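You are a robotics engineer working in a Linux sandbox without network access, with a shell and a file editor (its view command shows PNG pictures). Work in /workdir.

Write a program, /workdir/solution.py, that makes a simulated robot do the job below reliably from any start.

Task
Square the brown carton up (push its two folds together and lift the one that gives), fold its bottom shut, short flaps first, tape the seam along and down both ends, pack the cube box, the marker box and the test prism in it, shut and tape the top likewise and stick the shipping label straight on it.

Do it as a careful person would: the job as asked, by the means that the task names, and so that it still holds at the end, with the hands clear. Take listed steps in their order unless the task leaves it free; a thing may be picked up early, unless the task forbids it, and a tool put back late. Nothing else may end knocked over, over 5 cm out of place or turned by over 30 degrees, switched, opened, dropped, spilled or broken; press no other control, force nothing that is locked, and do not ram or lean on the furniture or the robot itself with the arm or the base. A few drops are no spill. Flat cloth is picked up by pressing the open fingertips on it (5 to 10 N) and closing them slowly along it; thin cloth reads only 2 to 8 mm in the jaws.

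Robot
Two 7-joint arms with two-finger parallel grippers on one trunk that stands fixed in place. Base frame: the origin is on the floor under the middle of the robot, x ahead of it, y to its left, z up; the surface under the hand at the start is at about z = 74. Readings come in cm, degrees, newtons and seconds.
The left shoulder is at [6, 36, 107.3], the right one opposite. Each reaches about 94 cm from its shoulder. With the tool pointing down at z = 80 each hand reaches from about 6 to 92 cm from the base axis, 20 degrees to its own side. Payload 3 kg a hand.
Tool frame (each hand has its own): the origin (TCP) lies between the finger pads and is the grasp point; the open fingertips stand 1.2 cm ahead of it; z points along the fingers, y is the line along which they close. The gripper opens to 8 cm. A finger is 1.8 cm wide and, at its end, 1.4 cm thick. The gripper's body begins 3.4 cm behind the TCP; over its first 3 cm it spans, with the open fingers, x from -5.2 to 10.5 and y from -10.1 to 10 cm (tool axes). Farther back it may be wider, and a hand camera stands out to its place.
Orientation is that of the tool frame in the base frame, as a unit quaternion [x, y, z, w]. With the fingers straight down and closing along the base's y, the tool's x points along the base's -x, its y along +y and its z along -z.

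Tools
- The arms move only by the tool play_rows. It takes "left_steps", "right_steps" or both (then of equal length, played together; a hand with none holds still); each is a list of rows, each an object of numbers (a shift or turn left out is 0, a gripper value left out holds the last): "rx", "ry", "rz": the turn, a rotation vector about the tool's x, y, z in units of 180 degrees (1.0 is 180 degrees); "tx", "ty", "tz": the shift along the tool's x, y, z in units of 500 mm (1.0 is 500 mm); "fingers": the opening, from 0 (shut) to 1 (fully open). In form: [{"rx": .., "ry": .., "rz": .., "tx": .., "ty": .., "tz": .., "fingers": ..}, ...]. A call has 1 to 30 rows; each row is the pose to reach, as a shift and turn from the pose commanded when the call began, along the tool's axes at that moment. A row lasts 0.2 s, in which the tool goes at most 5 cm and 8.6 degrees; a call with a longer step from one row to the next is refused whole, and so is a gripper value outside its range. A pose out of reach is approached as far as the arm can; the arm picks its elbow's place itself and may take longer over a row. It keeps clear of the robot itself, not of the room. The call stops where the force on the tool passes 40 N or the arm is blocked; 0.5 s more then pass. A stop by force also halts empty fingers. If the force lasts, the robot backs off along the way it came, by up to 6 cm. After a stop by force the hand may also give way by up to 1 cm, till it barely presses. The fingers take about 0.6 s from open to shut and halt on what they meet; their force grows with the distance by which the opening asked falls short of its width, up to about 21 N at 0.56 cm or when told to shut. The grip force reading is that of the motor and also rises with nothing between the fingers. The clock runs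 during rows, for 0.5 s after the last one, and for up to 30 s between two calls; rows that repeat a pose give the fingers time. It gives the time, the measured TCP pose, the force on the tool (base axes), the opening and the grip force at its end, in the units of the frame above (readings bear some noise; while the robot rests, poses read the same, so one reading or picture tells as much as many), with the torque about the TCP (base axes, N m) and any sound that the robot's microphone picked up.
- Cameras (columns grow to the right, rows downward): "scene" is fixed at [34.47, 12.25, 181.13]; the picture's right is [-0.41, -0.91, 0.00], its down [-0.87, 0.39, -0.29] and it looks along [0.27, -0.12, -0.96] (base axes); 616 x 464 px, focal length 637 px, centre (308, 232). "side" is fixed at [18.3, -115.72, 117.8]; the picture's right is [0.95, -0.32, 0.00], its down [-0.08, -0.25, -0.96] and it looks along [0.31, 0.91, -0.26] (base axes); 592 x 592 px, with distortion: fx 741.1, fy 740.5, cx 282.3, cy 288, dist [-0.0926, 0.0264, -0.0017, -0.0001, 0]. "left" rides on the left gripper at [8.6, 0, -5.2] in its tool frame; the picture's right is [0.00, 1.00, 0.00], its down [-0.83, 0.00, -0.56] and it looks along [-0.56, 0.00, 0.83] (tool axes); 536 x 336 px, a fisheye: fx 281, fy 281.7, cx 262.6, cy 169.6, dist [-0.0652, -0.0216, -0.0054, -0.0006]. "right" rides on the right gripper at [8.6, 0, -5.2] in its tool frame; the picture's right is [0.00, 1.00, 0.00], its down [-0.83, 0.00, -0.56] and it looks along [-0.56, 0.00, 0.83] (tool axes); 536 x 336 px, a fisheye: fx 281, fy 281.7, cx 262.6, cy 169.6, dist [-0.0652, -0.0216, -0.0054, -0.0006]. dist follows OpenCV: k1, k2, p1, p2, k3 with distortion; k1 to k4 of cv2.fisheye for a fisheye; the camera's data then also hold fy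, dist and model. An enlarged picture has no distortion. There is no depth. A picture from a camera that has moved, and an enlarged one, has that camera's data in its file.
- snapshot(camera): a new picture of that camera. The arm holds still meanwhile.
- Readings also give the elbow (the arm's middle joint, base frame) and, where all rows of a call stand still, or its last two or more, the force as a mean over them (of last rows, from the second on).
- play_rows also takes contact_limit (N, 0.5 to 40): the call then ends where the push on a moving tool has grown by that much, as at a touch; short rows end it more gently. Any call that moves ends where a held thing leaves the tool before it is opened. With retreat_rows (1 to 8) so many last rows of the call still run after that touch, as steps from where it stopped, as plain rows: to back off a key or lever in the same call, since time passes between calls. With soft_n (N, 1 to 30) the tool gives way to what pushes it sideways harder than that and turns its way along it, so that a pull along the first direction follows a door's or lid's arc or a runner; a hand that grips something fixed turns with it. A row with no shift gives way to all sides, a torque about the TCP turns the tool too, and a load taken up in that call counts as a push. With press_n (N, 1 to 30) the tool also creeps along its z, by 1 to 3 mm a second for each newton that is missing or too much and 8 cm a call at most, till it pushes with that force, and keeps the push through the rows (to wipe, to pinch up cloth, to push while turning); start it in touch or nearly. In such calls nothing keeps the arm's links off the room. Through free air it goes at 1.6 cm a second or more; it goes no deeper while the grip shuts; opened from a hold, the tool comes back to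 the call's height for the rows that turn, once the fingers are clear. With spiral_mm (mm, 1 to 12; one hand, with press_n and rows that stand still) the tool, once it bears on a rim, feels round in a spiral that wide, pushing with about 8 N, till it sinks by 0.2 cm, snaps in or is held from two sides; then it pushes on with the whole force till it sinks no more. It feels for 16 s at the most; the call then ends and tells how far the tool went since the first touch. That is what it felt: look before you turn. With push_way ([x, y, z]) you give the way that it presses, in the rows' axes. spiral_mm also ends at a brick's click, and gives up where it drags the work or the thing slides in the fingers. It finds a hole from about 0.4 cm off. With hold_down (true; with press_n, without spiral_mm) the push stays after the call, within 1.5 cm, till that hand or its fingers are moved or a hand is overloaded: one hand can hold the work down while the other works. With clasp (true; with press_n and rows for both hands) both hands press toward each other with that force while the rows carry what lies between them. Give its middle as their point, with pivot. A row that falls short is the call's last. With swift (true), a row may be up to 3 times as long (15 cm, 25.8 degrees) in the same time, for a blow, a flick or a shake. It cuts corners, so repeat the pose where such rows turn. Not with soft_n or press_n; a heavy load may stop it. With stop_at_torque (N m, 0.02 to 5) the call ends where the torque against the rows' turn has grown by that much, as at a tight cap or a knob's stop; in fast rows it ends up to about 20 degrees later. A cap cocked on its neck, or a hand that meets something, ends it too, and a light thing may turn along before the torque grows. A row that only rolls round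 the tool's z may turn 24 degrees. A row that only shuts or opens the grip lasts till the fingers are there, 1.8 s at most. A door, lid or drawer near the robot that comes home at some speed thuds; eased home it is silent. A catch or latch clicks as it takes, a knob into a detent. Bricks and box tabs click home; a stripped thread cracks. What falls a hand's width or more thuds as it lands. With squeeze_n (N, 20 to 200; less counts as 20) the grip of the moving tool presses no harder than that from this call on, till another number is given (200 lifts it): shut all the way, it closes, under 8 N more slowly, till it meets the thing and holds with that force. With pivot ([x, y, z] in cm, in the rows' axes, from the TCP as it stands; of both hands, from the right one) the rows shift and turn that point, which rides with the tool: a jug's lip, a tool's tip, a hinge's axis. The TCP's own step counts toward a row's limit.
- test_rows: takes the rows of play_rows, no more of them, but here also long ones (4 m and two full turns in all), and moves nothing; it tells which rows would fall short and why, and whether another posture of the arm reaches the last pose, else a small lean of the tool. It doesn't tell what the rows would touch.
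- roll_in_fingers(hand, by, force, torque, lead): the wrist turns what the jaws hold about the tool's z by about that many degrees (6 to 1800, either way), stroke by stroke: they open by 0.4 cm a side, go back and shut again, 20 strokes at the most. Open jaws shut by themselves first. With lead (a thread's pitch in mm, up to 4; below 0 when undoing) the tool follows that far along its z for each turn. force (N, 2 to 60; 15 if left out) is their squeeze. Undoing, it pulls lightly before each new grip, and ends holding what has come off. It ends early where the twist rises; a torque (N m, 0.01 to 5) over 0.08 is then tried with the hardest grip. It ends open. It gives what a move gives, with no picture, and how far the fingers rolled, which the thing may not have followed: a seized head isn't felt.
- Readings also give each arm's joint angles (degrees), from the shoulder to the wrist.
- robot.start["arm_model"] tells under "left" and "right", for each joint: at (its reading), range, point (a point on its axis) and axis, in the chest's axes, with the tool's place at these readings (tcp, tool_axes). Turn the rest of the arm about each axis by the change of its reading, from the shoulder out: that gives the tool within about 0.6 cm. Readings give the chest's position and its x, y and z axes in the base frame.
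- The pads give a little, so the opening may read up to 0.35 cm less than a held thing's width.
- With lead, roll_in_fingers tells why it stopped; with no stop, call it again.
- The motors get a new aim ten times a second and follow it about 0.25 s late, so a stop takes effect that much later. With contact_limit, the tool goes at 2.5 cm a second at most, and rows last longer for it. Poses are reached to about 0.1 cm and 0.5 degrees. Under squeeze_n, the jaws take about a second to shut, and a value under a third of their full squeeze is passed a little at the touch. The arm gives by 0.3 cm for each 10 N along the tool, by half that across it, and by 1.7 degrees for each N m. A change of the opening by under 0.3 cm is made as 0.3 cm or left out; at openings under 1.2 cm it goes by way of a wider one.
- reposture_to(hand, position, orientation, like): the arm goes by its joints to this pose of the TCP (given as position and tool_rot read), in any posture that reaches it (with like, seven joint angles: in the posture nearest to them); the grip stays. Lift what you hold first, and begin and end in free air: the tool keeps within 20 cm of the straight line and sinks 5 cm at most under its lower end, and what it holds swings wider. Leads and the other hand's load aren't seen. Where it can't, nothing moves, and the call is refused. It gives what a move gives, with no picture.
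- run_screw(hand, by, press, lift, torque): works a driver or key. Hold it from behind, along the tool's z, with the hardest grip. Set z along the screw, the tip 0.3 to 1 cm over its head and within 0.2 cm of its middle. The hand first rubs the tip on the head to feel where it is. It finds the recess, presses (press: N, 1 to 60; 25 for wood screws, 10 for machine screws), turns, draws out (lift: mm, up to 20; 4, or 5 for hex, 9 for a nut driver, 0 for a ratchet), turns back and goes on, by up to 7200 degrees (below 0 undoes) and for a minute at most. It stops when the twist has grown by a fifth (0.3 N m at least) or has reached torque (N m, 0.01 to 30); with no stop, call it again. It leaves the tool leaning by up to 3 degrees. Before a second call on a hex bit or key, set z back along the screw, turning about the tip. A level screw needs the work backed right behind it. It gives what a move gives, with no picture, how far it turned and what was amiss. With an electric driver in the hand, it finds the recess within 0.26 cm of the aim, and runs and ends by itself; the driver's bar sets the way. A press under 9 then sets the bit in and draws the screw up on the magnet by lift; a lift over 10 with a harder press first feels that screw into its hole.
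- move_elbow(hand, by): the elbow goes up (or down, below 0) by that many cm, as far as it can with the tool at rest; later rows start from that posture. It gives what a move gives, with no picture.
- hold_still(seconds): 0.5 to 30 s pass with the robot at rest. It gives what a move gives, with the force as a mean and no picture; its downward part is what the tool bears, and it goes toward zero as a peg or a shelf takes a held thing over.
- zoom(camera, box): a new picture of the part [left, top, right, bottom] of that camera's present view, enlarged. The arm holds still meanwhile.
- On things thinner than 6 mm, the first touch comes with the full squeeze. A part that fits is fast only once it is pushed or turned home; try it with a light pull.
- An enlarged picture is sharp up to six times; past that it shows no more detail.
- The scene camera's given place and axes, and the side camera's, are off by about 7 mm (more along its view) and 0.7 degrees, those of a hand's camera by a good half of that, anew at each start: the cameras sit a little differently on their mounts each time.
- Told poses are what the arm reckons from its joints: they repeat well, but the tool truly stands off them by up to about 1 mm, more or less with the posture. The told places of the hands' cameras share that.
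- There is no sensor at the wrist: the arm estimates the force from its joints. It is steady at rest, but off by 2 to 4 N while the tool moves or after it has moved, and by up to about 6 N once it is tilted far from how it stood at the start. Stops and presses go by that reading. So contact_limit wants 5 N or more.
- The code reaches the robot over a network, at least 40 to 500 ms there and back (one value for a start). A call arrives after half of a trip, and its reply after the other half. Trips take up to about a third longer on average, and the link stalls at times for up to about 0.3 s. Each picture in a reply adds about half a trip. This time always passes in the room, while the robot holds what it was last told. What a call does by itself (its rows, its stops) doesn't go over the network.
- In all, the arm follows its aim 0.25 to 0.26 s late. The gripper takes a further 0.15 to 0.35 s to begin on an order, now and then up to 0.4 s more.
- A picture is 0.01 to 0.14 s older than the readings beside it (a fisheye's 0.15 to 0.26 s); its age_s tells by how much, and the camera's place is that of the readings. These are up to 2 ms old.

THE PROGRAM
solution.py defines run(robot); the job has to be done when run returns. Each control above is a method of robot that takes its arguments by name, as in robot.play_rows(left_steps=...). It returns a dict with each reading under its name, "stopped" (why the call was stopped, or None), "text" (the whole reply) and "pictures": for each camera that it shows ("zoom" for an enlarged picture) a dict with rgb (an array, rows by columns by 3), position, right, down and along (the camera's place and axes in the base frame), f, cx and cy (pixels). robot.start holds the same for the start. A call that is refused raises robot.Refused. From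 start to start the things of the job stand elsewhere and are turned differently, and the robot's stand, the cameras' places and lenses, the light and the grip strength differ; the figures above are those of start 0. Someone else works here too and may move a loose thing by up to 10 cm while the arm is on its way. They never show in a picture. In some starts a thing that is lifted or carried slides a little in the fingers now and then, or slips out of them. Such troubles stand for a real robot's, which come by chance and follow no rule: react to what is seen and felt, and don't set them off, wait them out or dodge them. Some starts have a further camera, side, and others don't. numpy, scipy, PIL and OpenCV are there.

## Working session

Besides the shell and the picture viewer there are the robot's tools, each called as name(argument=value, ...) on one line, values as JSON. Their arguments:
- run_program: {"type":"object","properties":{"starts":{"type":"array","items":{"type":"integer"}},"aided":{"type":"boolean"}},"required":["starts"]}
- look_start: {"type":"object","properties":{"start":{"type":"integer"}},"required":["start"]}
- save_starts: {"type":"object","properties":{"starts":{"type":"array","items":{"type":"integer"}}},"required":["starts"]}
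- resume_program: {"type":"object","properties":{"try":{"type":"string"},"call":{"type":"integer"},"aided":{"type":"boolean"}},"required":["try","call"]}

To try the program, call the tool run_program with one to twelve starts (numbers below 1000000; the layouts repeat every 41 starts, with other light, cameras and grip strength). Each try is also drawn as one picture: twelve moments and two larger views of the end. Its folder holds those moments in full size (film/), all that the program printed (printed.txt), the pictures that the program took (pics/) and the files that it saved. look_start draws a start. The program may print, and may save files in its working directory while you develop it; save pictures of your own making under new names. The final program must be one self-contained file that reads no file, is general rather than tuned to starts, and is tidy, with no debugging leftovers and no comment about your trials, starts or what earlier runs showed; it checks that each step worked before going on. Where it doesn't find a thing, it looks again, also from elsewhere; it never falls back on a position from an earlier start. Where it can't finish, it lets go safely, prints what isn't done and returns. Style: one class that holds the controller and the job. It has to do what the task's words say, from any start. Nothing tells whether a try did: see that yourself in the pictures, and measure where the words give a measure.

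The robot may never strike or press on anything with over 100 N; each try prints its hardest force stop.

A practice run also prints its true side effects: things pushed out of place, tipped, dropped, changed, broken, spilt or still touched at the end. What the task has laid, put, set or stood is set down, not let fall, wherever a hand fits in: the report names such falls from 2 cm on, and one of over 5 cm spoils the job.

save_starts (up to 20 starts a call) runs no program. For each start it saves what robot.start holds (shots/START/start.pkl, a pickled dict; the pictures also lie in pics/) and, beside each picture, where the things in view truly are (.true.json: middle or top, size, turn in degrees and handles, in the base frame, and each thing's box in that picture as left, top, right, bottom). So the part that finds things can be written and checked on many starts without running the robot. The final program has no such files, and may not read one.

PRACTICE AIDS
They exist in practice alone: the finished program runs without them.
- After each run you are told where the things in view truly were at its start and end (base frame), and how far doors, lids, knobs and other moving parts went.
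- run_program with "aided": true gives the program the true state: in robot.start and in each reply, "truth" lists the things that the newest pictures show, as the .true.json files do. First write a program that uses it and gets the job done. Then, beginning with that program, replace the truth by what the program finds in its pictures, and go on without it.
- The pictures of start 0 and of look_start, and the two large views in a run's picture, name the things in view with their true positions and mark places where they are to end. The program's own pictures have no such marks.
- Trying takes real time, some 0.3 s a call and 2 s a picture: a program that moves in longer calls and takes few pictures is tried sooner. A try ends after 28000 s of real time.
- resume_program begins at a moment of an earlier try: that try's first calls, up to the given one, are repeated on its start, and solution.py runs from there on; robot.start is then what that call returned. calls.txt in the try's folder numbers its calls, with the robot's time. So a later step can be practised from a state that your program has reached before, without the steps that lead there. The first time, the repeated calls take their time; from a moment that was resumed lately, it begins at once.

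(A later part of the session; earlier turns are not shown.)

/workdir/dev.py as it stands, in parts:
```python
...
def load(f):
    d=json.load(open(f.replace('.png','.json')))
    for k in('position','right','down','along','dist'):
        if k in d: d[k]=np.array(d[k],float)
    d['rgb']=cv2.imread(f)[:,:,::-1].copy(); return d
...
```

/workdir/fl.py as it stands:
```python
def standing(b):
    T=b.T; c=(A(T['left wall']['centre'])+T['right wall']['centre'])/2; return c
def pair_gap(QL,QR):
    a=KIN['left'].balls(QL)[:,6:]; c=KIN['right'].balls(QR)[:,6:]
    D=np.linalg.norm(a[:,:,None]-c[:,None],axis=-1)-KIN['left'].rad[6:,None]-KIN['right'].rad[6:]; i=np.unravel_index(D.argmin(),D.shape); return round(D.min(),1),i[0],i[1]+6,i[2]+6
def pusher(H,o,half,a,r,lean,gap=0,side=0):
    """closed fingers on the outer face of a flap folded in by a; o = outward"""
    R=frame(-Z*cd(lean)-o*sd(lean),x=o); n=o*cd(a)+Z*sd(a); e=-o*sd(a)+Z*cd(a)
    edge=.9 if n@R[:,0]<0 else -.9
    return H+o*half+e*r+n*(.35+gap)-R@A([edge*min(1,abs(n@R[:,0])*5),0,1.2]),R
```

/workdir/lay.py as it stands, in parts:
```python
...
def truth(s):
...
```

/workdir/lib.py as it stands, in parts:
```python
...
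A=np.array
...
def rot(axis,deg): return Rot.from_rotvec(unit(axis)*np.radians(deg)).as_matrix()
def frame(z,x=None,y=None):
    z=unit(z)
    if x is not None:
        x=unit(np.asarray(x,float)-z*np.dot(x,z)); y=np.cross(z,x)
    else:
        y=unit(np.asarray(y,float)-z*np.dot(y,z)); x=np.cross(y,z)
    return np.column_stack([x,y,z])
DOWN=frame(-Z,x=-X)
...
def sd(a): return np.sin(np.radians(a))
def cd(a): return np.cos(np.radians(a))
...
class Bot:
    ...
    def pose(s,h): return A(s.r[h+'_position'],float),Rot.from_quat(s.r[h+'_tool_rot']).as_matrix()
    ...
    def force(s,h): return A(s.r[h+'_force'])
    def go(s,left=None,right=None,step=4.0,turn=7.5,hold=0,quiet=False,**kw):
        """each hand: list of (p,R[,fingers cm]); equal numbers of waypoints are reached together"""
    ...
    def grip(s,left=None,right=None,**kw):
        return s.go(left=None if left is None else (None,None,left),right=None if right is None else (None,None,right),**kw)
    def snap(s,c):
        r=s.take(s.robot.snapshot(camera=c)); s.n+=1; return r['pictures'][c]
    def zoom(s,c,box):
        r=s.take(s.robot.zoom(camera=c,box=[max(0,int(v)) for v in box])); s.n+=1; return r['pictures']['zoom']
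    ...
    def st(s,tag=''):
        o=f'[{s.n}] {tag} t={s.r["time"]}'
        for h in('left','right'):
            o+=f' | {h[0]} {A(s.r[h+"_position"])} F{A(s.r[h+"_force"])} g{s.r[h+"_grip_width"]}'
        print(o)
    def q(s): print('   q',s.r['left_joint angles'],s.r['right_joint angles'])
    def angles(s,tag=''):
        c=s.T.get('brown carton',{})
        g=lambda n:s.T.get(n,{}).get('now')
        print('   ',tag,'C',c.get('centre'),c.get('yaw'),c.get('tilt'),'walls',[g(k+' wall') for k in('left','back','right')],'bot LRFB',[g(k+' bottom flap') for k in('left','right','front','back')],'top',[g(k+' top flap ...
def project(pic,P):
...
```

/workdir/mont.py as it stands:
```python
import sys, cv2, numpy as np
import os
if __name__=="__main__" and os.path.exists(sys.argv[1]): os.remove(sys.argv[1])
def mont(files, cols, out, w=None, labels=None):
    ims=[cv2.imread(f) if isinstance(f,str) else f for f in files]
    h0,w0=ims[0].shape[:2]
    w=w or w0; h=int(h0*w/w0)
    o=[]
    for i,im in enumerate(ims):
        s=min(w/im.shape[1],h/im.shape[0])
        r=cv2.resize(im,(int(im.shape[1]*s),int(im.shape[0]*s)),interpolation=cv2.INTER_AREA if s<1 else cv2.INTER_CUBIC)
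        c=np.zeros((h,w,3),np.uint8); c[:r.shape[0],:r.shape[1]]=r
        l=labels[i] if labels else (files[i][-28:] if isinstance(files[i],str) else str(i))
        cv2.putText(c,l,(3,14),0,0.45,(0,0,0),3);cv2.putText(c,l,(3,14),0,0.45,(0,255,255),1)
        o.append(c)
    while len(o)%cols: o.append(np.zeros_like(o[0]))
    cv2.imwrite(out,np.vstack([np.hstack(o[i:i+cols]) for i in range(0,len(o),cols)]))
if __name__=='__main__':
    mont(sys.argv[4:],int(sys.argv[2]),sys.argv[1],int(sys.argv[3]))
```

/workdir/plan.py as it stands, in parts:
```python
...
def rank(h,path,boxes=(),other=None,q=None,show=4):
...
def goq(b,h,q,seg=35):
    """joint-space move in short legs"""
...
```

```bash
cd /workdir
tail -4 runs/028_start0/calls.txt; python - <<'EOF'
import json
for t in json.load(open('/workdir/shots/0/pics/000_side.true.json')) if False else []: pass
import glob
print(glob.glob('/workdir/shots/0/*'), glob.glob('/workdir/shots/0/pics/*')[:12])
EOF
cat lay.py dev.py
```

```text
179 461.3 s hold_still
180 466.4 s play_rows
181 468.4 s play_rows
182 468.7 s snapshot
['/workdir/shots/0/start.pkl', '/workdir/shots/0/pics'] ['/workdir/shots/0/pics/000_scene.png', '/workdir/shots/0/pics/000_left.json', '/workdir/shots/0/pics/000_left.png', '/workdir/shots/0/pics/000_side.true.json', '/workdir/shots/0/pics/000_scene.json', '/workdir/shots/0/pics/000_scene.true.json', '/workdir/shots/0/pics/000_right.true.json', '/workdir/shots/0/pics/000_right.png', '/workdir/shots/0/pics/000_left.true.json', '/workdir/shots/0/pics/000_side.json', '/workdir/shots/0/pics/000_right.json', '/workdir/shots/0/pics/000_side.png']
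import json,glob,numpy as np
from lib import *
def truth(s):
    T={}
    for f in sorted(glob.glob(f'shots/{s}/pics/*.true.json')):
        d=json.load(open(f))
        for t in (d if isinstance(d,list) else d['things']): T[t['name'].replace('brown carton ','')]=t
    if 'brown carton' not in T:
        w=T.get('right wall') or T.get('back wall') or T.get('left wall'); v=-A(w['axis']); u=np.cross(v,Z)
        off={'right':11,'back':27,'left':5}[w['name'].split()[2]]
        T['brown carton']=dict(centre=list(A(w['pivot'])-u*off),yaw=float(np.degrees(np.arctan2(u[1],u[0]))))
    return T
def rect(t):
    c=A(t['centre'][:2]); a,b=t['size'][:2]; R=rot(Z,t['yaw'])[:2,:2]
    return A([c+R@A([i*a/2,j*b/2]) for i,j in((1,1),(-1,1),(-1,-1),(1,-1))])
if __name__=='__main__':
    import cv2
    ims=[]
    for s in range(40):
        T=truth(s); im=np.full((270,390,3),255,np.uint8); f=lambda P:np.int32([[195-p[1]*2.8,270-(p[0]-22)*2.8] for p in P])
        c=T['brown carton']; C=A(c['centre'][:2]); R=rot(Z,c['yaw'])[:2,:2]
        cv2.fillPoly(im,[f([C+R@A(p) for p in((-11,-13.1),(27,-13.1),(27,13.1),(-11,13.1))])],(90,140,190))
        cv2.polylines(im,[f([C+R@A(p) for p in((5,-13.1),(5,-5))])],0,(0,0,0))
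        for n,t in T.items():
            if 'size' in t and 'centre' in t and n!='brown carton':
                col={'cube box':(160,160,160),'marker box':(200,80,0),'test prism':(0,200,255),'shipping label':(0,0,0),'red tape gun':(0,0,255)}.get(n,(0,160,0))
                cv2.polylines(im,[f(rect(t))],1,col,2)
        for x in(40,60,80,100): cv2.line(im,tuple(f([(x,70)])[0]),tuple(f([(x,66)])[0]),(0,0,0))
        cv2.line(im,tuple(f([(22,0)])[0]),tuple(f([(28,0)])[0]),(0,0,0))
        cv2.putText(im,str(s),(5,20),0,.7,(0,0,0),2); cv2.rectangle(im,(0,0),(389,269),(200,200,200)); ims.append(im)
    cv2.imwrite('v/a.png',np.vstack([np.hstack(ims[i:i+5]) for i in range(0,40,5)]))
    print(sorted({n for s in range(40) for n in truth(s)}))
import json, numpy as np, cv2, pickle
from lib import *
def load(f):
    d=json.load(open(f.replace('.png','.json')))
    for k in('position','right','down','along','dist'):
        if k in d: d[k]=np.array(d[k],float)
    d['rgb']=cv2.imread(f)[:,:,::-1].copy(); return d
def ray(p,u):
    a=(u[0]-p['cx'])/p['f']; b=(u[1]-p['cy'])/p.get('fy',p['f'])
    if p.get('model')=='fisheye':
        K=np.array([[p['f'],0,p['cx']],[0,p['fy'],p['cy']],[0,0,1]]); a,b=cv2.fisheye.undistortPoints(np.array([[u]],float),K,p['dist'])[0,0]
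    elif p.get('model'):
        K=np.array([[p['f'],0,p['cx']],[0,p['fy'],p['cy']],[0,0,1]]); a,b=cv2.undistortPoints(np.array([[u]],float),K,p['dist'])[0,0]
    return a*p['right']+b*p['down']+p['along']
def onz(p,u,z):
    d=ray(p,u); return p['position']+d*(z-p['position'][2])/d[2]
```

```bash
cd /workdir && python - <<'EOF'
from lay import *
T=truth(0)
for k,t in T.items():
    if 'flap' not in k and 'wall' not in k: print(k,{a:b for a,b in t.items() if a not in('name','box')})
print(T['left bottom flap']); print(T['left wall'])
EOF
cat > gn.py <<'EOF'
ROLLER=A([23.2,-3.6,0]); GRIP=A([5.0,0,0.3]); GT=frame(-Z,x=-X)
def gun(roller,psi,t=-X):
    gx=-Z*cd(psi)-t*sd(psi); gy=-t*cd(psi)+Z*sd(psi); G=np.column_stack([gx,gy,np.cross(gx,gy)])
    return A(roller)+G@(GRIP-ROLLER),G@GT
def gst(b,tag):
    g=b.T.get('red tape gun',{}); p,R=b.pose('right'); G=R@GT.T
    hd=G.T@(A(g['handles'][0])-p)+GRIP; ce=G.T@(A(g['centre'])-p)+GRIP
    print(f'[{b.n}]',tag,'roller',p+G@(ROLLER-GRIP),'F',b.force('right'),'M',b.r['right_torque'],'hd',hd,'ce',ce,'L',b.force('left'))
def side_zoom(b,P,half=60):
    u=project(b.sidepic,P)[0]; return b.zoom('side',[u[0]-half,u[1]-half,u[0]+half,u[1]+half])
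EOF
cat > e15.py <<'EOF'
def run(robot):
    b=Bot(robot); b.sidepic=b.snap('side'); c=standing(b); b.q(); top=92.55
    b.go(left=([46,14,108],frame(-Z,x=Y),5),right=([53,-34,108],None,4.5),hold=2); b.q()
    hold=A([c[0]-7,c[1],top+1.2])
    Q=rank('left',[(hold+Z*14,DOWN),(hold,DOWN)],show=1); goq(b,'left',Q[0])
    g=b.T['red tape gun']; G=rot(Z,g['yaw']); p=A(g['handles'][0])+G@GRIP; R=G@GT
    far=c[0]+11.35+1.5; w0=gun([far+2,c[1],top-5.5],0)
    path=[(p+Z*12,R),(p,R),(p+Z*14,R),gun([far,-30,top],0),gun([far+2,c[1],top+3],0),w0,gun([far,c[1],top+1.5],0),gun([c[0],c[1],top+1.5],30),gun([c[0]-12,c[1],top+1.5],60),gun([c[0]-13,c[1],top-5],60)]
    Q=rank('right',path,show=2); goq(b,'right',Q[0])
    b.go(right=(p,R),left=(hold+Z*6,DOWN),step=2,hold=3); b.grip(right=0); gst(b,'gripped')
    b.go(left=(hold,DOWN),step=.7,hold=3); b.st(); b.snap('side'); b.angles()
    b.go(left=(hold-Z*.5,DOWN),step=.7,hold=3); b.st(); b.snap('side'); b.angles()
    b.go(right=path[2:5],step=2,turn=5,hold=3); b.snap('side'); gst(b,'above'); b.q()
    b.go(right=w0,step=1.5,hold=3); b.snap('side'); gst(b,'at wall'); side_zoom(b,[far,c[1],top-3])
EOF
./mk plan.py fl.py gn.py e15.py
```

```text
brown carton {'centre': [59.2, -11.2, 74.2], 'size': [22.0, 10.1, 0.4], 'yaw': -86.0, 'tilt': 0, 'foot_top_z': [74.0, 74.3]}
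cube box {'centre': [45.8, 42.3, 75.5], 'size': [8.2, 5.4, 3.0], 'yaw': -3.0, 'tilt': 0, 'foot_top_z': [74.0, 77.0]}
inside {'top': [54.8, -11.6, 82.3], 'size': [20.8, 14.8], 'yaw': -86.0}
marker box {'centre': [51.3, 20.2, 75.7], 'size': [9.0, 4.6, 3.4], 'yaw': 110.0, 'tilt': 0, 'foot_top_z': [74.0, 77.4]}
test prism {'centre': [58.3, 35.9, 75.8], 'size': [4.2, 10.0, 3.6], 'yaw': 150.0, 'tilt': 0, 'foot_top_z': [74.0, 77.6]}
shipping label {'centre': [71.8, 23.9, 81.5], 'size': [7.6, 11.4, 0.0], 'yaw': -61.0, 'tilt': 0, 'foot_top_z': [81.4, 81.6]}
{'name': 'brown carton left bottom flap', 'centre': [50.3, -8.9, 74.8], 'handles': [[47.3, -11.7, 74.9]], 'moves': 'turns', 'axis': [0.08, -1.0, 0.03], 'pivot': [54.3, -8.6, 74.8], 'now': 0.0, 'shut_open': [90.0, 0.0], 'box': [217, 347, 299, 385]}
{'name': 'brown carton left wall', 'centre': [59.0, -8.2, 74.8], 'moves': 'turns', 'axis': [-1.0, -0.08, 0.0], 'pivot': [59.6, -16.2, 74.9], 'now': 2.0, 'shut_open': [90.0, 0.0], 'box': [262, 340, 353, 376]}
```

resume_program(try="028_start0", call=182, aided=true)

```text
start 0: the program ran to its end; ended at 508 s after 21 calls; force stops 0; side effects: parcel back bottom is still touched; parcel front bottom is still touched; parcel gun is still touched; picture: runs/029_start0/film.png
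truly, at the start (base frame, cm): brown carton middle [59.2, -11.2, 74.2], turned -86.0 degrees; cube box middle [45.8, 42.3, 75.5], turned -3.0 degrees; brown carton inside top [54.8, -11.6, 82.3], turned -86.0 degrees; marker box middle [51.3, 20.2, 75.7], turned 110.0 degrees; test prism middle [58.3, 35.9, 75.8], turned 150.0 degrees; shipping label middle [71.8, 23.9, 81.5], turned -61.0 degrees; brown carton left bottom flap middle [50.3, -8.9, 74.8], turned to 0.0 degrees (shut 90.0, open 0.0); brown carton front bottom flap middle [50.1, -11.9, 74.2], turned to 0.0 degrees (shut 90.0, open 0.0); brown carton left wall middle [59.0, -8.2, 74.8], turned to 2.0 degrees (shut 90.0, open 0.0); brown carton back bottom flap middle [51.3, -27.9, 75.1], turned to 0.0 degrees (shut 90.0, open 0.0); brown carton back wall middle [60.4, -27.2, 75.1], turned to 178.0 degrees (shut 90.0, open 0.0); brown carton right bottom flap middle [51.9, -30.8, 74.5], turned to -0.0 degrees (shut 90.0, open 0.0); brown carton right wall middle [60.7, -30.2, 74.5], turned to 2.0 degrees (shut 90.0, open 0.0); brown carton left top flap middle [67.7, -7.6, 74.8], turned to 0.0 degrees (shut 90.0, open 0.0); brown carton front top flap middle [68.3, -10.5, 74.2], turned to 0.0 degrees (shut 90.0, open 0.0); brown carton back top flap middle [69.5, -26.5, 75.1], turned to 0.0 degrees (shut 90.0, open 0.0)
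truly, at the end (base frame, cm): brown carton middle [53.7, 3.1, 87.1], turned 179.0 degrees; cube box middle [45.8, 42.3, 75.5], turned -3.0 degrees; brown carton inside top [53.6, -5.1, 91.6], turned 179.0 degrees; marker box middle [51.3, 20.5, 75.7], turned 110.0 degrees; test prism middle [58.3, 35.9, 75.8], turned 150.0 degrees; shipping label middle [71.8, 23.9, 81.5], turned -61.0 degrees; brown carton right bottom flap middle [46.2, -5.1, 91.8], turned to 90.8 degrees (shut 90.0, open 0.0); red tape gun middle [73.3, -3.4, 101.1], turned 90.0 degrees; brown carton right wall middle [42.1, -4.9, 87.1], turned to 88.2 degrees (shut 90.0, open 0.0); brown carton back bottom flap middle [53.0, -9.2, 92.2], turned to 90.1 degrees (shut 90.0, open 0.0); brown carton front bottom flap middle [53.6, -1.0, 92.2], turned to 90.3 degrees (shut 90.0, open 0.0); brown carton back wall middle [52.9, -13.2, 87.1], turned to 91.8 degrees (shut 90.0, open 0.0); brown carton left bottom flap middle [60.4, -5.1, 91.8], turned to 90.0 degrees (shut 90.0, open 0.0); brown carton right top flap middle [42.1, -4.9, 78.4], turned to -0.0 degrees (shut 90.0, open 0.0); brown carton back top flap middle [53.0, -13.2, 78.0], turned to 1.2 degrees (shut 90.0, open 0.0); brown carton front top flap middle [53.7, 3.1, 78.0], turned to 0.7 degrees (shut 90.0, open 0.0)
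truly, parts that move: brown carton left bottom flap turns from 90 (shut) to 0 (open) degrees: 0 at the start, 0 to 142.4 on the way, 90 at the end; brown carton front bottom flap turns from 90 (shut) to 0 (open) degrees: 0 at the start, -47.3 to 90.3 on the way, 90.3 at the end; brown carton left wall turns from 90 (shut) to 0 (open) degrees: 2 at the start, 2 to 88.5 on the way, 88.3 at the end; brown carton back bottom flap turns from 90 (shut) to 0 (open) degrees: 0 at the start, -46.8 to 90.1 on the way, 90.1 at the end; brown carton back wall turns from 90 (shut) to 0 (open) degrees: 178 at the start, 91.5 to 178 on the way, 91.8 at the end; brown carton right bottom flap turns from 90 (shut) to 0 (open) degrees: -0 at the start, -0 to 149.6 on the way, 90.8 at the end; brown carton right wall turns from 90 (shut) to 0 (open) degrees: 2 at the start, 2 to 88.5 on the way, 88.2 at the end; brown carton left top flap turns from 90 (shut) to 0 (open) degrees: 0 at the start, 0 to 0 on the way, -0 at the end
   q [-80.6, 29.6, 105.7, 132.0, -1.7, 43.6, -64.7] [-17.4, -11.1, 24.0, 132.4, 40.2, 61.0, -104.8]
   ! 2 None ['the left forearm leant on something, up to 6 N']
   q [-98.6, 24.7, 131.7, 134.1, -20.3, 64.3, -44.8] [-23.0, -11.8, 14.2, 131.5, 35.1, 69.2, -114.7]
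left sc 12.0 marg 53 gap 8.8 err 0.00 sp 4 [ 31   5  15 112  -1  64  46] [ 32  15  14 121  -5  45  49]
   goq left 4 gap 0.5 lowest 100.0
   at [29.1, 4.7, 16.8, 111.9, -1.4, 63.8, 46.5] [ 31.   5.  15. 112.  -1.  64.  46.] 478.3
right sc 6.4 marg 2 gap 11.7 err 0.00 sp 10 [-83  21  67 137 -32  39   2] [-82  56 103 172 106  31 -58]
right sc 6.3 marg 0 gap 11.7 err 0.00 sp 8 [-67  13  51 139 -17  35  -9] [-94  36 119 174 109  52 -50]
   goq right 2 gap 13.7 lowest 90.0
   at [-81.2, 19.6, 65.1, 137.7, -30.1, 37.5, 0.2] [-83.  21.  67. 137. -32.  39.   2.] 483.1
[10] gripped roller [ 72.16 -49.44  76.88] F [-1.6  0.7  2.1] M [-0.21, 0.01, -0.04] hd [0.01 0.09 0.02] ce [9.39 1.76 0.02] L [-0.5  1.1  2.1]
[11]  t=490.8 | l [46.35 -5.04 94.1 ] F[0.  0.3 9.4] g4.98 | r [ 53.66 -48.07  77.18] F[-1.   1.5  1.2] g2.2
     C [53.7, 3.1, 87.1] 179.0 90 walls [88.3, 91.8, 88.2] bot LRFB [89.6, 90.8, 85.5, 85.3] top [-0.0, -0.0, 1.0, 1.0]
[13]  t=492.6 | l [46.34 -5.06 93.68] F[ 0.5  1.  11.4] g4.94 | r [ 53.66 -48.07  77.18] F[-1.   1.4  1.2] g2.2
     C [53.7, 3.1, 87.1] 179.0 90 walls [88.3, 91.8, 88.2] bot LRFB [89.7, 90.8, 89.8, 89.7] top [-0.0, -0.0, 0.9, 1.0]
[18] above roller [68.14 -4.97 95.56] F [ 4.4  3.2 -1.8] M [-0.37, 0.12, 0.35] hd [ 0.26 -0.04  1.52] ce [ 9.16  1.65 -1.59] L [ 0.7  2.  11.9]
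   q [29.9, 15.0, 16.0, 120.9, -5.8, 44.6, 49.4] [-39.0, 50.0, 69.0, 95.5, 57.1, 51.1, 64.7]
[20] at wall roller [68.1  -4.96 87.01] F [ 3.2  4.1 -0.5] M [-0.45, 0.25, 0.33] hd [ 0.31 -0.1   1.53] ce [ 9.11  1.59 -1.58] L [ 0.6  1.3 11.8]
```

```bash
cd /workdir && ls runs/029_start0/pics/*.png; f=$(ls runs/029_start0/pics/*.png | tail -2); python mont.py v/a.png 2 592 $f; grep -l "hd" runs/*/printed.txt; grep hd runs/01[0-3]*/printed.txt | cut -c1-220 | head -20
```

```text
runs/029_start0/pics/228_side.png
runs/029_start0/pics/229_side.png
runs/029_start0/pics/241_side.png
runs/029_start0/pics/243_side.png
runs/029_start0/pics/248_side.png
runs/029_start0/pics/250_side.png
runs/029_start0/pics/251_zoom.png
runs/014_start20/printed.txt
runs/015_start20/printed.txt
runs/016_start20/printed.txt
runs/029_start0/printed.txt
```

View /workdir/v/a.png

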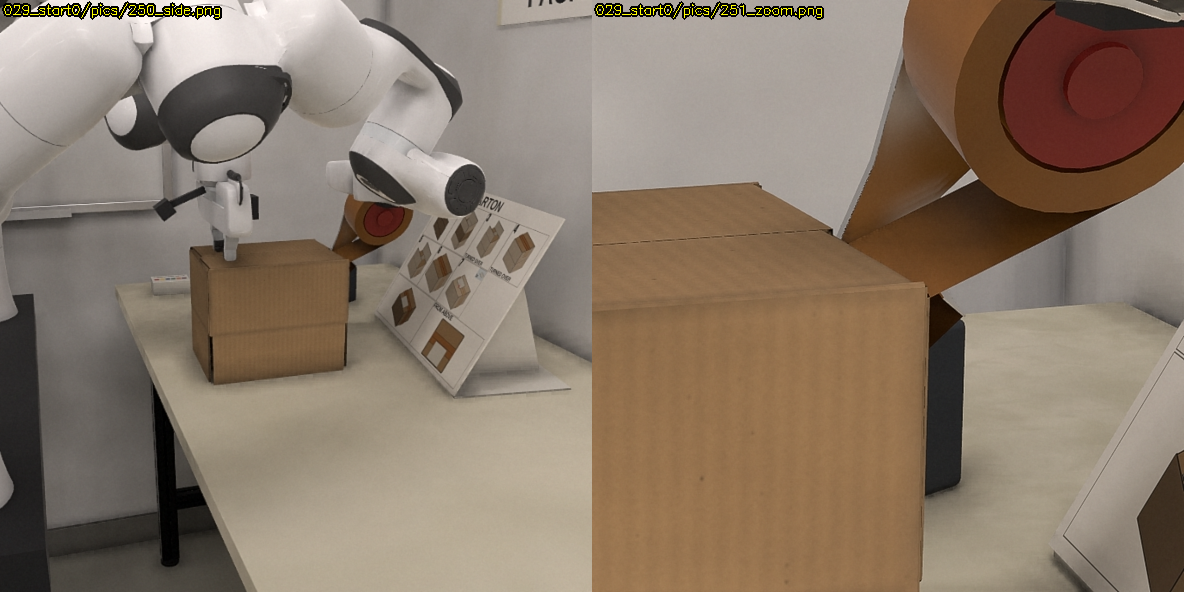

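```bash
cd /workdir && grep hd runs/01[4-6]*/printed.txt | cut -c1-220 | head -12; cat runs/029_start0/calls.txt | tail -22 | tr '\n' ';'
```

```text
runs/014_start20/printed.txt:[6] gripped roller [ 74.09 -47.35  76.91] F [ 0.2 -0.3  3.6] M [0.15, 0.2, 0.02] g 2.2 38.8 hd [ 0.04  0.05 -0.01] ce [ 9.43  1.71 -0.01]
runs/014_start20/printed.txt:[8] lifted roller [ 74.07 -47.35  82.95] F [ 0.2 -0.3 -3.9] M [0.1, 0.32, -0.23] g 2.2 39.6 hd [ 0.06  0.05 -0.04] ce [ 9.45  1.71 -0.03]
runs/014_start20/printed.txt:[11] upright roller [ 67.97 -20.02  80.97] F [-0.3 -3.2 -4.9] M [0.01, 0.03, -0.11] g 2.2 38.7 hd [ 0.14 -0.02  0.03] ce [9.48 1.69 0.05]
runs/015_start20/printed.txt:[3] above roller [ 68.01 -20.01  77.22] F [-1.  -3.2 -2.9] M [-0.31, -0.14, -0.14] g 2.2 38.9 hd [0.09 0.   0.05] ce [ 9.44  1.69 -0.03]
runs/015_start20/printed.txt:[4] z76.6 roller [ 68.07 -19.98  76.77] F [-0.6 -2.3  3.3] M [-0.17, -0.3, -0.11] g 2.2 39.5 hd [ 0.14 -0.03 -0.03] ce [ 9.5   1.74 -0.01]
runs/015_start20/printed.txt:[5] z76.3 roller [ 68.09 -20.    76.75] F [-1.2 -2.8 10. ] M [-0.25, -0.19, -0.12] g 2.2 39.0 hd [ 0.11 -0.04 -0.  ] ce [9.48 1.72 0.  ]
runs/015_start20/printed.txt:[6] z76.0 roller [ 68.1  -19.96  76.74] F [-2.1 -3.3 14.4] M [-0.29, -0.08, -0.14] g 2.2 39.1 hd [0.12 0.01 0.04] ce [9.46 1.69 0.04]
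runs/015_start20/printed.txt:[7] z75.7 roller [ 68.12 -19.97  76.67] F [-2.8 -4.3 21. ] M [-0.35, 0.2, -0.22] g 2.2 39.1 hd [ 0.04 -0.05 -0.01] ce [9.49 1.74 0.02]
runs/015_start20/printed.txt:[8] x67 roller [ 67.8  -19.85  76.69] F [ 2.2 -3.5 18.6] M [-0.18, -0.6, -0.08] g 2.2 39.4 hd [ 0.13 -0.04  0.01] ce [9.48 1.7  0.07]
runs/015_start20/printed.txt:[9] x66 roller [ 66.69 -19.79  76.7 ] F [ 1.4 -2.3 19.4] M [-0.05, -0.73, -0.23] g 2.2 38.6 hd [ 0.15 -0.01 -0.  ] ce [ 9.5   1.76 -0.02]
runs/015_start20/printed.txt:[10] x64 roller [ 64.82 -19.83  76.73] F [ 2.3 -1.6 18.5] M [0.06, -0.72, 0.02] g 2.2 38.6 hd [ 0.17 -0.03 -0.02] ce [ 9.43  1.71 -0.05]
runs/015_start20/printed.txt:[11] x61 roller [ 61.78 -19.77  76.72] F [ 1.9 -2.1 20.6] M [0.01, -0.52, -0.09] g 2.2 39.2 hd [ 0.06 -0.06 -0.01] ce [ 9.4   1.7  -0.02]
182 468.7 s snapshot;183 469.0 s snapshot;184 471.0 s play_rows;185 472.9 s reposture_to;186 474.8 s reposture_to;187 476.6 s reposture_to;188 478.3 s reposture_to;189 480.8 s reposture_to;190 483.1 s reposture_to;191 485.6 s play_rows;192 487.6 s play_rows;193 490.8 s play_rows;194 490.9 s snapshot;195 492.6 s play_rows;196 492.8 s snapshot;197 498.3 s play_rows;198 503.4 s play_rows;199 504.9 s play_rows;200 505.1 s snapshot;201 507.8 s play_rows;202 508.0 s snapshot;203 508.3 s zoom;
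```

```bash
cd /workdir && cat >> gn.py <<'EOF'
def raise_gun(p,G,nose,n=12):
    """poses that turn the lying gun upright while its nose stays on the table"""
    N=A([24.5,-3.6,-2.9]); n0=p+G@(N-GRIP); y0=np.degrees(np.arctan2(G[1,0],G[0,0])); out=[]
    for f in np.linspace(0,1,n+1)[1:]:
        Gf=rot(Z,y0+(-90-y0)*min(1,f*1.3))@rot(Y,90*f); c=n0+(A([*nose,74])-n0)*f; c[2]=74.1+3*max(0,f-.6)
        out.append((c+Gf@(GRIP-N),Gf@GT))
    return out
EOF
cat > e16.py <<'EOF'
def run(robot):
    b=Bot(robot); b.sidepic=b.snap('side'); c=standing(b); top=92.55; hold=A([c[0]-7,c[1],top+1.2])
    p,R=b.pose('right'); P=raise_gun(p,R@GT.T,[62,-45])
    b.go(left=(hold-Z*.8,DOWN),step=.7,hold=3); b.st()
    for k in(2,6,12):
        b.go(right=P[{2:0,6:2,12:6}[k]:k],step=2,turn=5,hold=2); b.snap('side'); gst(b,k)
    far=c[0]+11.35+1.5; w0=gun([far+1.5,c[1],top-5.5],0)
    b.go(right=[gun([far,-30,top],0),gun([far+2,c[1],top+3],0),w0],step=2,turn=5,hold=3); b.snap('side'); gst(b,'at wall'); b.q()
    for d in(.8,.4,0,-.4,-.8,-1.2):
        b.go(right=gun([far+d,c[1],top-5.5],0),step=.3,hold=3); b.snap('side'); gst(b,d); b.angles()
    side_zoom(b,[far,c[1],top-3])
EOF
./mk plan.py fl.py gn.py e16.py
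```

```text
(no output)
```

resume_program(try="029_start0", call=192, aided=true)

```text
start 0: the program ran to its end; ended at 524 s after 24 calls; force stops 0; side effects: parcel back bottom is still touched; parcel front bottom is still touched; parcel gun is still touched; picture: runs/030_start0/film.png
truly, at the start (base frame, cm): brown carton middle [59.2, -11.2, 74.2], turned -86.0 degrees; cube box middle [45.8, 42.3, 75.5], turned -3.0 degrees; brown carton inside top [54.8, -11.6, 82.3], turned -86.0 degrees; marker box middle [51.3, 20.2, 75.7], turned 110.0 degrees; test prism middle [58.3, 35.9, 75.8], turned 150.0 degrees; shipping label middle [71.8, 23.9, 81.5], turned -61.0 degrees; brown carton left bottom flap middle [50.3, -8.9, 74.8], turned to 0.0 degrees (shut 90.0, open 0.0); brown carton front bottom flap middle [50.1, -11.9, 74.2], turned to 0.0 degrees (shut 90.0, open 0.0); brown carton left wall middle [59.0, -8.2, 74.8], turned to 2.0 degrees (shut 90.0, open 0.0); brown carton back bottom flap middle [51.3, -27.9, 75.1], turned to 0.0 degrees (shut 90.0, open 0.0); brown carton back wall middle [60.4, -27.2, 75.1], turned to 178.0 degrees (shut 90.0, open 0.0); brown carton right bottom flap middle [51.9, -30.8, 74.5], turned to -0.0 degrees (shut 90.0, open 0.0); brown carton right wall middle [60.7, -30.2, 74.5], turned to 2.0 degrees (shut 90.0, open 0.0); brown carton left top flap middle [67.7, -7.6, 74.8], turned to 0.0 degrees (shut 90.0, open 0.0); brown carton front top flap middle [68.3, -10.5, 74.2], turned to 0.0 degrees (shut 90.0, open 0.0); brown carton back top flap middle [69.5, -26.5, 75.1], turned to 0.0 degrees (shut 90.0, open 0.0)
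truly, at the end (base frame, cm): brown carton middle [53.7, 3.1, 87.1], turned 179.0 degrees; cube box middle [45.8, 42.3, 75.5], turned -3.0 degrees; brown carton inside top [53.6, -5.1, 91.6], turned 179.0 degrees; marker box middle [51.3, 20.5, 75.7], turned 110.0 degrees; test prism middle [58.3, 35.9, 75.8], turned 150.0 degrees; shipping label middle [71.8, 23.9, 81.5], turned -61.0 degrees; brown carton right bottom flap middle [46.2, -5.0, 91.8], turned to 90.8 degrees (shut 90.0, open 0.0); red tape gun middle [70.5, -4.9, 100.9], turned 27.0 degrees; brown carton right wall middle [42.1, -4.9, 87.1], turned to 88.2 degrees (shut 90.0, open 0.0); brown carton back bottom flap middle [53.0, -9.2, 92.2], turned to 90.3 degrees (shut 90.0, open 0.0); brown carton front bottom flap middle [53.6, -1.0, 92.2], turned to 90.3 degrees (shut 90.0, open 0.0); brown carton back wall middle [53.0, -13.2, 87.1], turned to 91.8 degrees (shut 90.0, open 0.0); brown carton left bottom flap middle [60.5, -5.1, 91.8], turned to 90.0 degrees (shut 90.0, open 0.0); brown carton right top flap middle [42.2, -4.9, 78.4], turned to -0.0 degrees (shut 90.0, open 0.0); brown carton left wall middle [64.5, -5.3, 87.1], turned to 88.2 degrees (shut 90.0, open 0.0); brown carton back top flap middle [53.0, -13.2, 78.0], turned to 1.1 degrees (shut 90.0, open 0.0)
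truly, parts that move: brown carton left bottom flap turns from 90 (shut) to 0 (open) degrees: 0 at the start, 0 to 90 on the way, 90 at the end; brown carton front bottom flap turns from 90 (shut) to 0 (open) degrees: 0 at the start, 0 to 90.3 on the way, 90.3 at the end; brown carton left wall turns from 90 (shut) to 0 (open) degrees: 2 at the start, 2 to 88.3 on the way, 88.2 at the end; brown carton back bottom flap turns from 90 (shut) to 0 (open) degrees: 0 at the start, 0 to 90.3 on the way, 90.3 at the end; brown carton back wall turns from 90 (shut) to 0 (open) degrees: 178 at the start, 91.7 to 178 on the way, 91.8 at the end; brown carton right bottom flap turns from 90 (shut) to 0 (open) degrees: -0 at the start, -0 to 90.9 on the way, 90.8 at the end; brown carton right wall turns from 90 (shut) to 0 (open) degrees: 2 at the start, 2 to 88.3 on the way, 88.2 at the end; brown carton left top flap turns from 90 (shut) to 0 (open) degrees: 0 at the start, 0 to 0 on the way, -0 at the end
[2]  t=491.3 | l [46.33 -5.12 93.62] F[-1.   0.5 16.5] g4.94 | r [ 53.62 -48.07  77.18] F[0.  1.6 0.6] g2.2
[4] 2 roller [ 71.03 -48.41  77.23] F [ 0.  -0.7 -4.1] M [-0.14, 0.2, -0.33] hd [-0.06 -0.03  0.04] ce [ 9.34  1.77 -0.09] L [-1.5  1.2 16.4]
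[6] 6 roller [ 68.42 -48.03  77.07] F [ 0.9  0.8 -2.6] M [-0.34, 0.24, 0.0] hd [0.04 0.04 0.02] ce [ 9.34  1.68 -0.16] L [-1.3  1.2 16.3]
[8] 12 roller [ 62.05 -47.92  76.64] F [ 3.4  3.2 -1.9] M [-0.42, 0.14, 0.28] hd [ 0.16 -0.04  0.05] ce [ 9.47  1.72 -0.25] L [-1.   1.3 15.8]
[11] at wall roller [67.68 -5.03 87.16] F [ 2.8  4.1 -0.9] M [-0.38, 0.1, 0.27] hd [ 0.16 -0.08 -0.03] ce [ 9.46  1.62 -0.23] L [-0.9  1.1 15.7]
   q [30.0, 15.0, 16.0, 120.9, -6.1, 44.4, 49.6] [-39.3, 59.8, 68.9, 98.0, 51.7, 47.4, 59.0]
[13] 0.8 roller [66.98 -5.04 87.14] F [ 4.3  3.8 -1.7] M [-0.36, 0.3, 0.3] hd [ 0.14 -0.08  0.06] ce [ 9.44  1.62 -0.24] L [-1.2  1.6 15.9]
     C [53.7, 3.1, 87.1] 179.0 90 walls [88.2, 91.8, 88.2] bot LRFB [90.0, 90.8, 90.3, 90.3] top [None, -0.0, 0.8, 1.1]
[15] 0.4 roller [66.5  -5.08 87.16] F [ 5.3  4.  -1.5] M [-0.36, 0.23, 0.54] hd [ 0.16 -0.1   0.02] ce [ 9.46  1.6  -0.18] L [-0.9  1.6 15.8]
     C [53.7, 3.1, 87.1] 179.0 90 walls [88.2, 91.8, 88.2] bot LRFB [90.0, 90.8, 90.3, 90.3] top [None, -0.0, 0.8, 1.1]
[17] 0 roller [66.13 -5.07 87.14] F [ 4.5  3.4 -0.9] M [-0.5, 0.21, 0.41] hd [ 0.14 -0.13  0.03] ce [ 9.54  1.57 -0.17] L [-0.9  1.3 15.7]
     C [53.7, 3.1, 87.1] 179.0 90 walls [88.2, 91.8, 88.2] bot LRFB [90.0, 90.8, 90.3, 90.3] top [None, -0.0, 0.8, 1.1]
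[19] -0.4 roller [65.83 -5.04 87.11] F [ 5.8  3.2 -0.6] M [-0.55, 0.04, 0.45] hd [ 0.12 -0.08  0.  ] ce [ 9.52  1.6  -0.19] L [-1.1  1.6 15.7]
     C [53.7, 3.1, 87.1] 179.0 90 walls [88.2, 91.8, 88.2] bot LRFB [90.0, 90.8, 90.3, 90.3] top [None, -0.0, 0.8, 1.1]
[21] -0.8 roller [65.72 -5.05 87.06] F [ 8.5  3.4 -1.1] M [-0.44, -0.42, 0.34] hd [ 0.12 -0.1  -0.01] ce [ 9.45  1.63 -0.2 ] L [-1.2  1.3 15.7]
     C [53.7, 3.1, 87.1] 179.0 90 walls [88.2, 91.8, 88.2] bot LRFB [90.0, 90.8, 90.3, 90.3] top [None, -0.0, 0.8, 1.1]
[23] -1.2 roller [65.42 -5.04 87.13] F [ 8.   3.1 -1.1] M [-0.52, -0.45, 0.39] hd [ 0.19 -0.18  0.03] ce [ 9.52  1.74 -0.17] L [-1.5  1.4 16.1]
     C [53.7, 3.1, 87.1] 179.0 90 walls [88.2, 91.8, 88.2] bot LRFB [90.0, 90.8, 90.3, 90.3] top [None, -0.0, 0.8, 1.1]
```

```bash
cd /workdir
tail -1 runs/030_start0/calls.txt
cat > e17.py <<'EOF'
def run(robot):
    b=Bot(robot); b.sidepic=b.snap('side'); c=A([53.3,-5.05]); top=92.55; xe=64.7; r=1.15
    def at(x,z,psi): return gun([x,c[1],z],psi)
    b.go(right=[at(xe+r-.7,87.05,0),at(xe+r-.7,top-2.5,0)],step=.5,hold=2); gst(b,'up1')
    b.go(right=[at(xe+r-.7,top,0)],step=.5,hold=2); gst(b,'up2'); side_zoom(b,[xe,c[1],top-1],45)
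    b.go(right=[at(xe+(r-.7)*cd(a),top+(r-.3)*sd(a),a/9) for a in(20,40,60,90)],step=.4,hold=2); gst(b,'edge'); b.snap('side'); b.angles()
    for x in(62,58):
        b.go(right=at(x,top+r-.3,10),step=.6,hold=2); gst(b,x); b.snap('side'); b.angles()
    side_zoom(b,[xe-3,c[1],top],45); b.snap('scene'); print(b.T.keys())
EOF
./mk plan.py fl.py gn.py e17.py
```

```text
216 523.8 s zoom
```

resume_program(try="030_start0", call=216, aided=true)

```text
start 0: the program ran to its end; ended at 540 s after 12 calls; force stops 0; side effects: parcel back bottom is still touched; parcel front bottom is still touched; parcel gun is still touched; picture: runs/031_start0/film.png
truly, at the start (base frame, cm): brown carton middle [59.2, -11.2, 74.2], turned -86.0 degrees; cube box middle [45.8, 42.3, 75.5], turned -3.0 degrees; brown carton inside top [54.8, -11.6, 82.3], turned -86.0 degrees; marker box middle [51.3, 20.2, 75.7], turned 110.0 degrees; test prism middle [58.3, 35.9, 75.8], turned 150.0 degrees; shipping label middle [71.8, 23.9, 81.5], turned -61.0 degrees; brown carton left bottom flap middle [50.3, -8.9, 74.8], turned to 0.0 degrees (shut 90.0, open 0.0); brown carton front bottom flap middle [50.1, -11.9, 74.2], turned to 0.0 degrees (shut 90.0, open 0.0); brown carton left wall middle [59.0, -8.2, 74.8], turned to 2.0 degrees (shut 90.0, open 0.0); brown carton back bottom flap middle [51.3, -27.9, 75.1], turned to 0.0 degrees (shut 90.0, open 0.0); brown carton back wall middle [60.4, -27.2, 75.1], turned to 178.0 degrees (shut 90.0, open 0.0); brown carton right bottom flap middle [51.9, -30.8, 74.5], turned to -0.0 degrees (shut 90.0, open 0.0); brown carton right wall middle [60.7, -30.2, 74.5], turned to 2.0 degrees (shut 90.0, open 0.0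); brown carton left top flap middle [67.7, -7.6, 74.8], turned to 0.0 degrees (shut 90.0, open 0.0); brown carton front top flap middle [68.3, -10.5, 74.2], turned to 0.0 degrees (shut 90.0, open 0.0); brown carton back top flap middle [69.5, -26.5, 75.1], turned to 0.0 degrees (shut 90.0, open 0.0)
truly, at the end (base frame, cm): brown carton middle [53.7, 3.1, 87.1], turned 179.0 degrees; cube box middle [45.8, 42.3, 75.5], turned -3.0 degrees; brown carton inside top [53.6, -5.1, 91.6], turned 179.0 degrees; marker box middle [51.3, 20.5, 75.7], turned 110.0 degrees; test prism middle [58.3, 35.9, 75.8], turned 150.0 degrees; shipping label middle [71.8, 23.9, 81.5], turned -61.0 degrees; brown carton right bottom flap middle [46.2, -5.1, 91.8], turned to 90.8 degrees (shut 90.0, open 0.0); red tape gun middle [61.6, -4.9, 108.5], turned 2.0 degrees; brown carton right wall middle [42.1, -4.9, 87.1], turned to 88.2 degrees (shut 90.0, open 0.0); brown carton back bottom flap middle [53.0, -9.2, 92.2], turned to 90.3 degrees (shut 90.0, open 0.0); brown carton front bottom flap middle [53.6, -1.0, 92.2], turned to 90.3 degrees (shut 90.0, open 0.0); brown carton back wall middle [53.0, -13.2, 87.1], turned to 91.8 degrees (shut 90.0, open 0.0); brown carton left bottom flap middle [60.5, -5.1, 91.8], turned to 90.3 degrees (shut 90.0, open 0.0); brown carton right top flap middle [42.1, -4.9, 78.4], turned to -0.0 degrees (shut 90.0, open 0.0); brown carton back top flap middle [53.0, -13.2, 78.0], turned to 1.1 degrees (shut 90.0, open 0.0); brown carton front top flap middle [53.7, 3.1, 78.0], turned to 0.8 degrees (shut 90.0, open 0.0)
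truly, parts that move: brown carton left bottom flap turns from 90 (shut) to 0 (open) degrees: 0 at the start, 0 to 90.3 on the way, 90.3 at the end; brown carton front bottom flap turns from 90 (shut) to 0 (open) degrees: 0 at the start, 0 to 90.3 on the way, 90.3 at the end; brown carton left wall turns from 90 (shut) to 0 (open) degrees: 2 at the start, 2 to 88.3 on the way, 88.2 at the end; brown carton back bottom flap turns from 90 (shut) to 0 (open) degrees: 0 at the start, 0 to 90.3 on the way, 90.3 at the end; brown carton back wall turns from 90 (shut) to 0 (open) degrees: 178 at the start, 91.7 to 178 on the way, 91.8 at the end; brown carton right bottom flap turns from 90 (shut) to 0 (open) degrees: -0 at the start, -0 to 90.9 on the way, 90.8 at the end; brown carton right wall turns from 90 (shut) to 0 (open) degrees: 2 at the start, 2 to 88.3 on the way, 88.2 at the end; brown carton left top flap turns from 90 (shut) to 0 (open) degrees: 0 at the start, 0 to 0 on the way, 0 at the end
[2] up1 roller [64.98 -5.13 90.07] F [ 6.8  3.7 -3. ] M [-0.28, -0.26, 0.28] hd [ 0.24 -0.34 -0.05] ce [ 9.43  1.82 -0.23] L [-1.2  1.6 15.7]
[3] up2 roller [64.95 -5.1  92.55] F [ 4.6  2.6 -2.3] M [-0.33, -0.21, 0.11] hd [ 0.2  -0.33 -0.02] ce [ 9.48  1.79 -0.19] L [-1.1  1.3 15.7]
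   ! 5 None ['heard: rip']
[5] edge roller [64.55 -5.11 93.53] F [7.4 2.8 1.6] M [-0.3, -0.24, 0.4] hd [ 0.27 -0.24 -0.03] ce [ 9.51  1.67 -0.13] L [-0.9  1.1 15.9]
     C [53.7, 3.1, 87.1] 179.0 90 walls [88.2, 91.8, 88.2] bot LRFB [90.0, 90.8, 90.3, 90.3] top [None, -0.0, 0.7, 1.1]
[7] 62 roller [62.15 -5.09 93.62] F [8.3 2.6 3.3] M [-0.46, -0.55, 0.27] hd [ 0.36 -0.78 -0.01] ce [ 9.44  2.26 -0.11] L [-1.   1.3 15.9]
     C [53.7, 3.1, 87.1] 179.0 90 walls [88.2, 91.8, 88.2] bot LRFB [90.0, 90.8, 90.3, 90.3] top [None, -0.0, 0.7, 1.1]
   ! 9 None ['heard: rip']
[9] 58 roller [57.79 -5.03 93.89] F [7.1 3.3 7.8] M [-0.48, -0.21, 0.61] hd [ 0.6  -1.04 -0.05] ce [ 9.41  2.56 -0.13] L [-0.4  1.1 15.5]
     C [53.7, 3.1, 87.1] 179.0 90 walls [88.2, 91.8, 88.2] bot LRFB [90.3, 90.8, 90.3, 90.3] top [None, -0.0, 0.8, 1.1]
dict_keys(['brown carton', 'cube box', 'inside', 'marker box', 'test prism', 'shipping label', 'right bottom flap', 'red tape gun', 'right wall', 'back bottom flap', 'front bottom flap', 'back wall', 'left bottom flap', 'right top flap', 'left wall', 'back top flap', 'front top flap'])
```

```bash
cd /workdir && ls runs/031_start0/pics/*.png; f=$(ls runs/031_start0/pics/*.png | tail -3); python mont.py v/a.png 2 592 $(ls runs/031_start0/pics/*zoom.png | head -1) $f
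```

```text
runs/031_start0/pics/267_zoom.png
runs/031_start0/pics/268_side.png
runs/031_start0/pics/271_zoom.png
runs/031_start0/pics/273_side.png
runs/031_start0/pics/275_side.png
runs/031_start0/pics/277_side.png
runs/031_start0/pics/278_zoom.png
runs/031_start0/pics/279_scene.png
```

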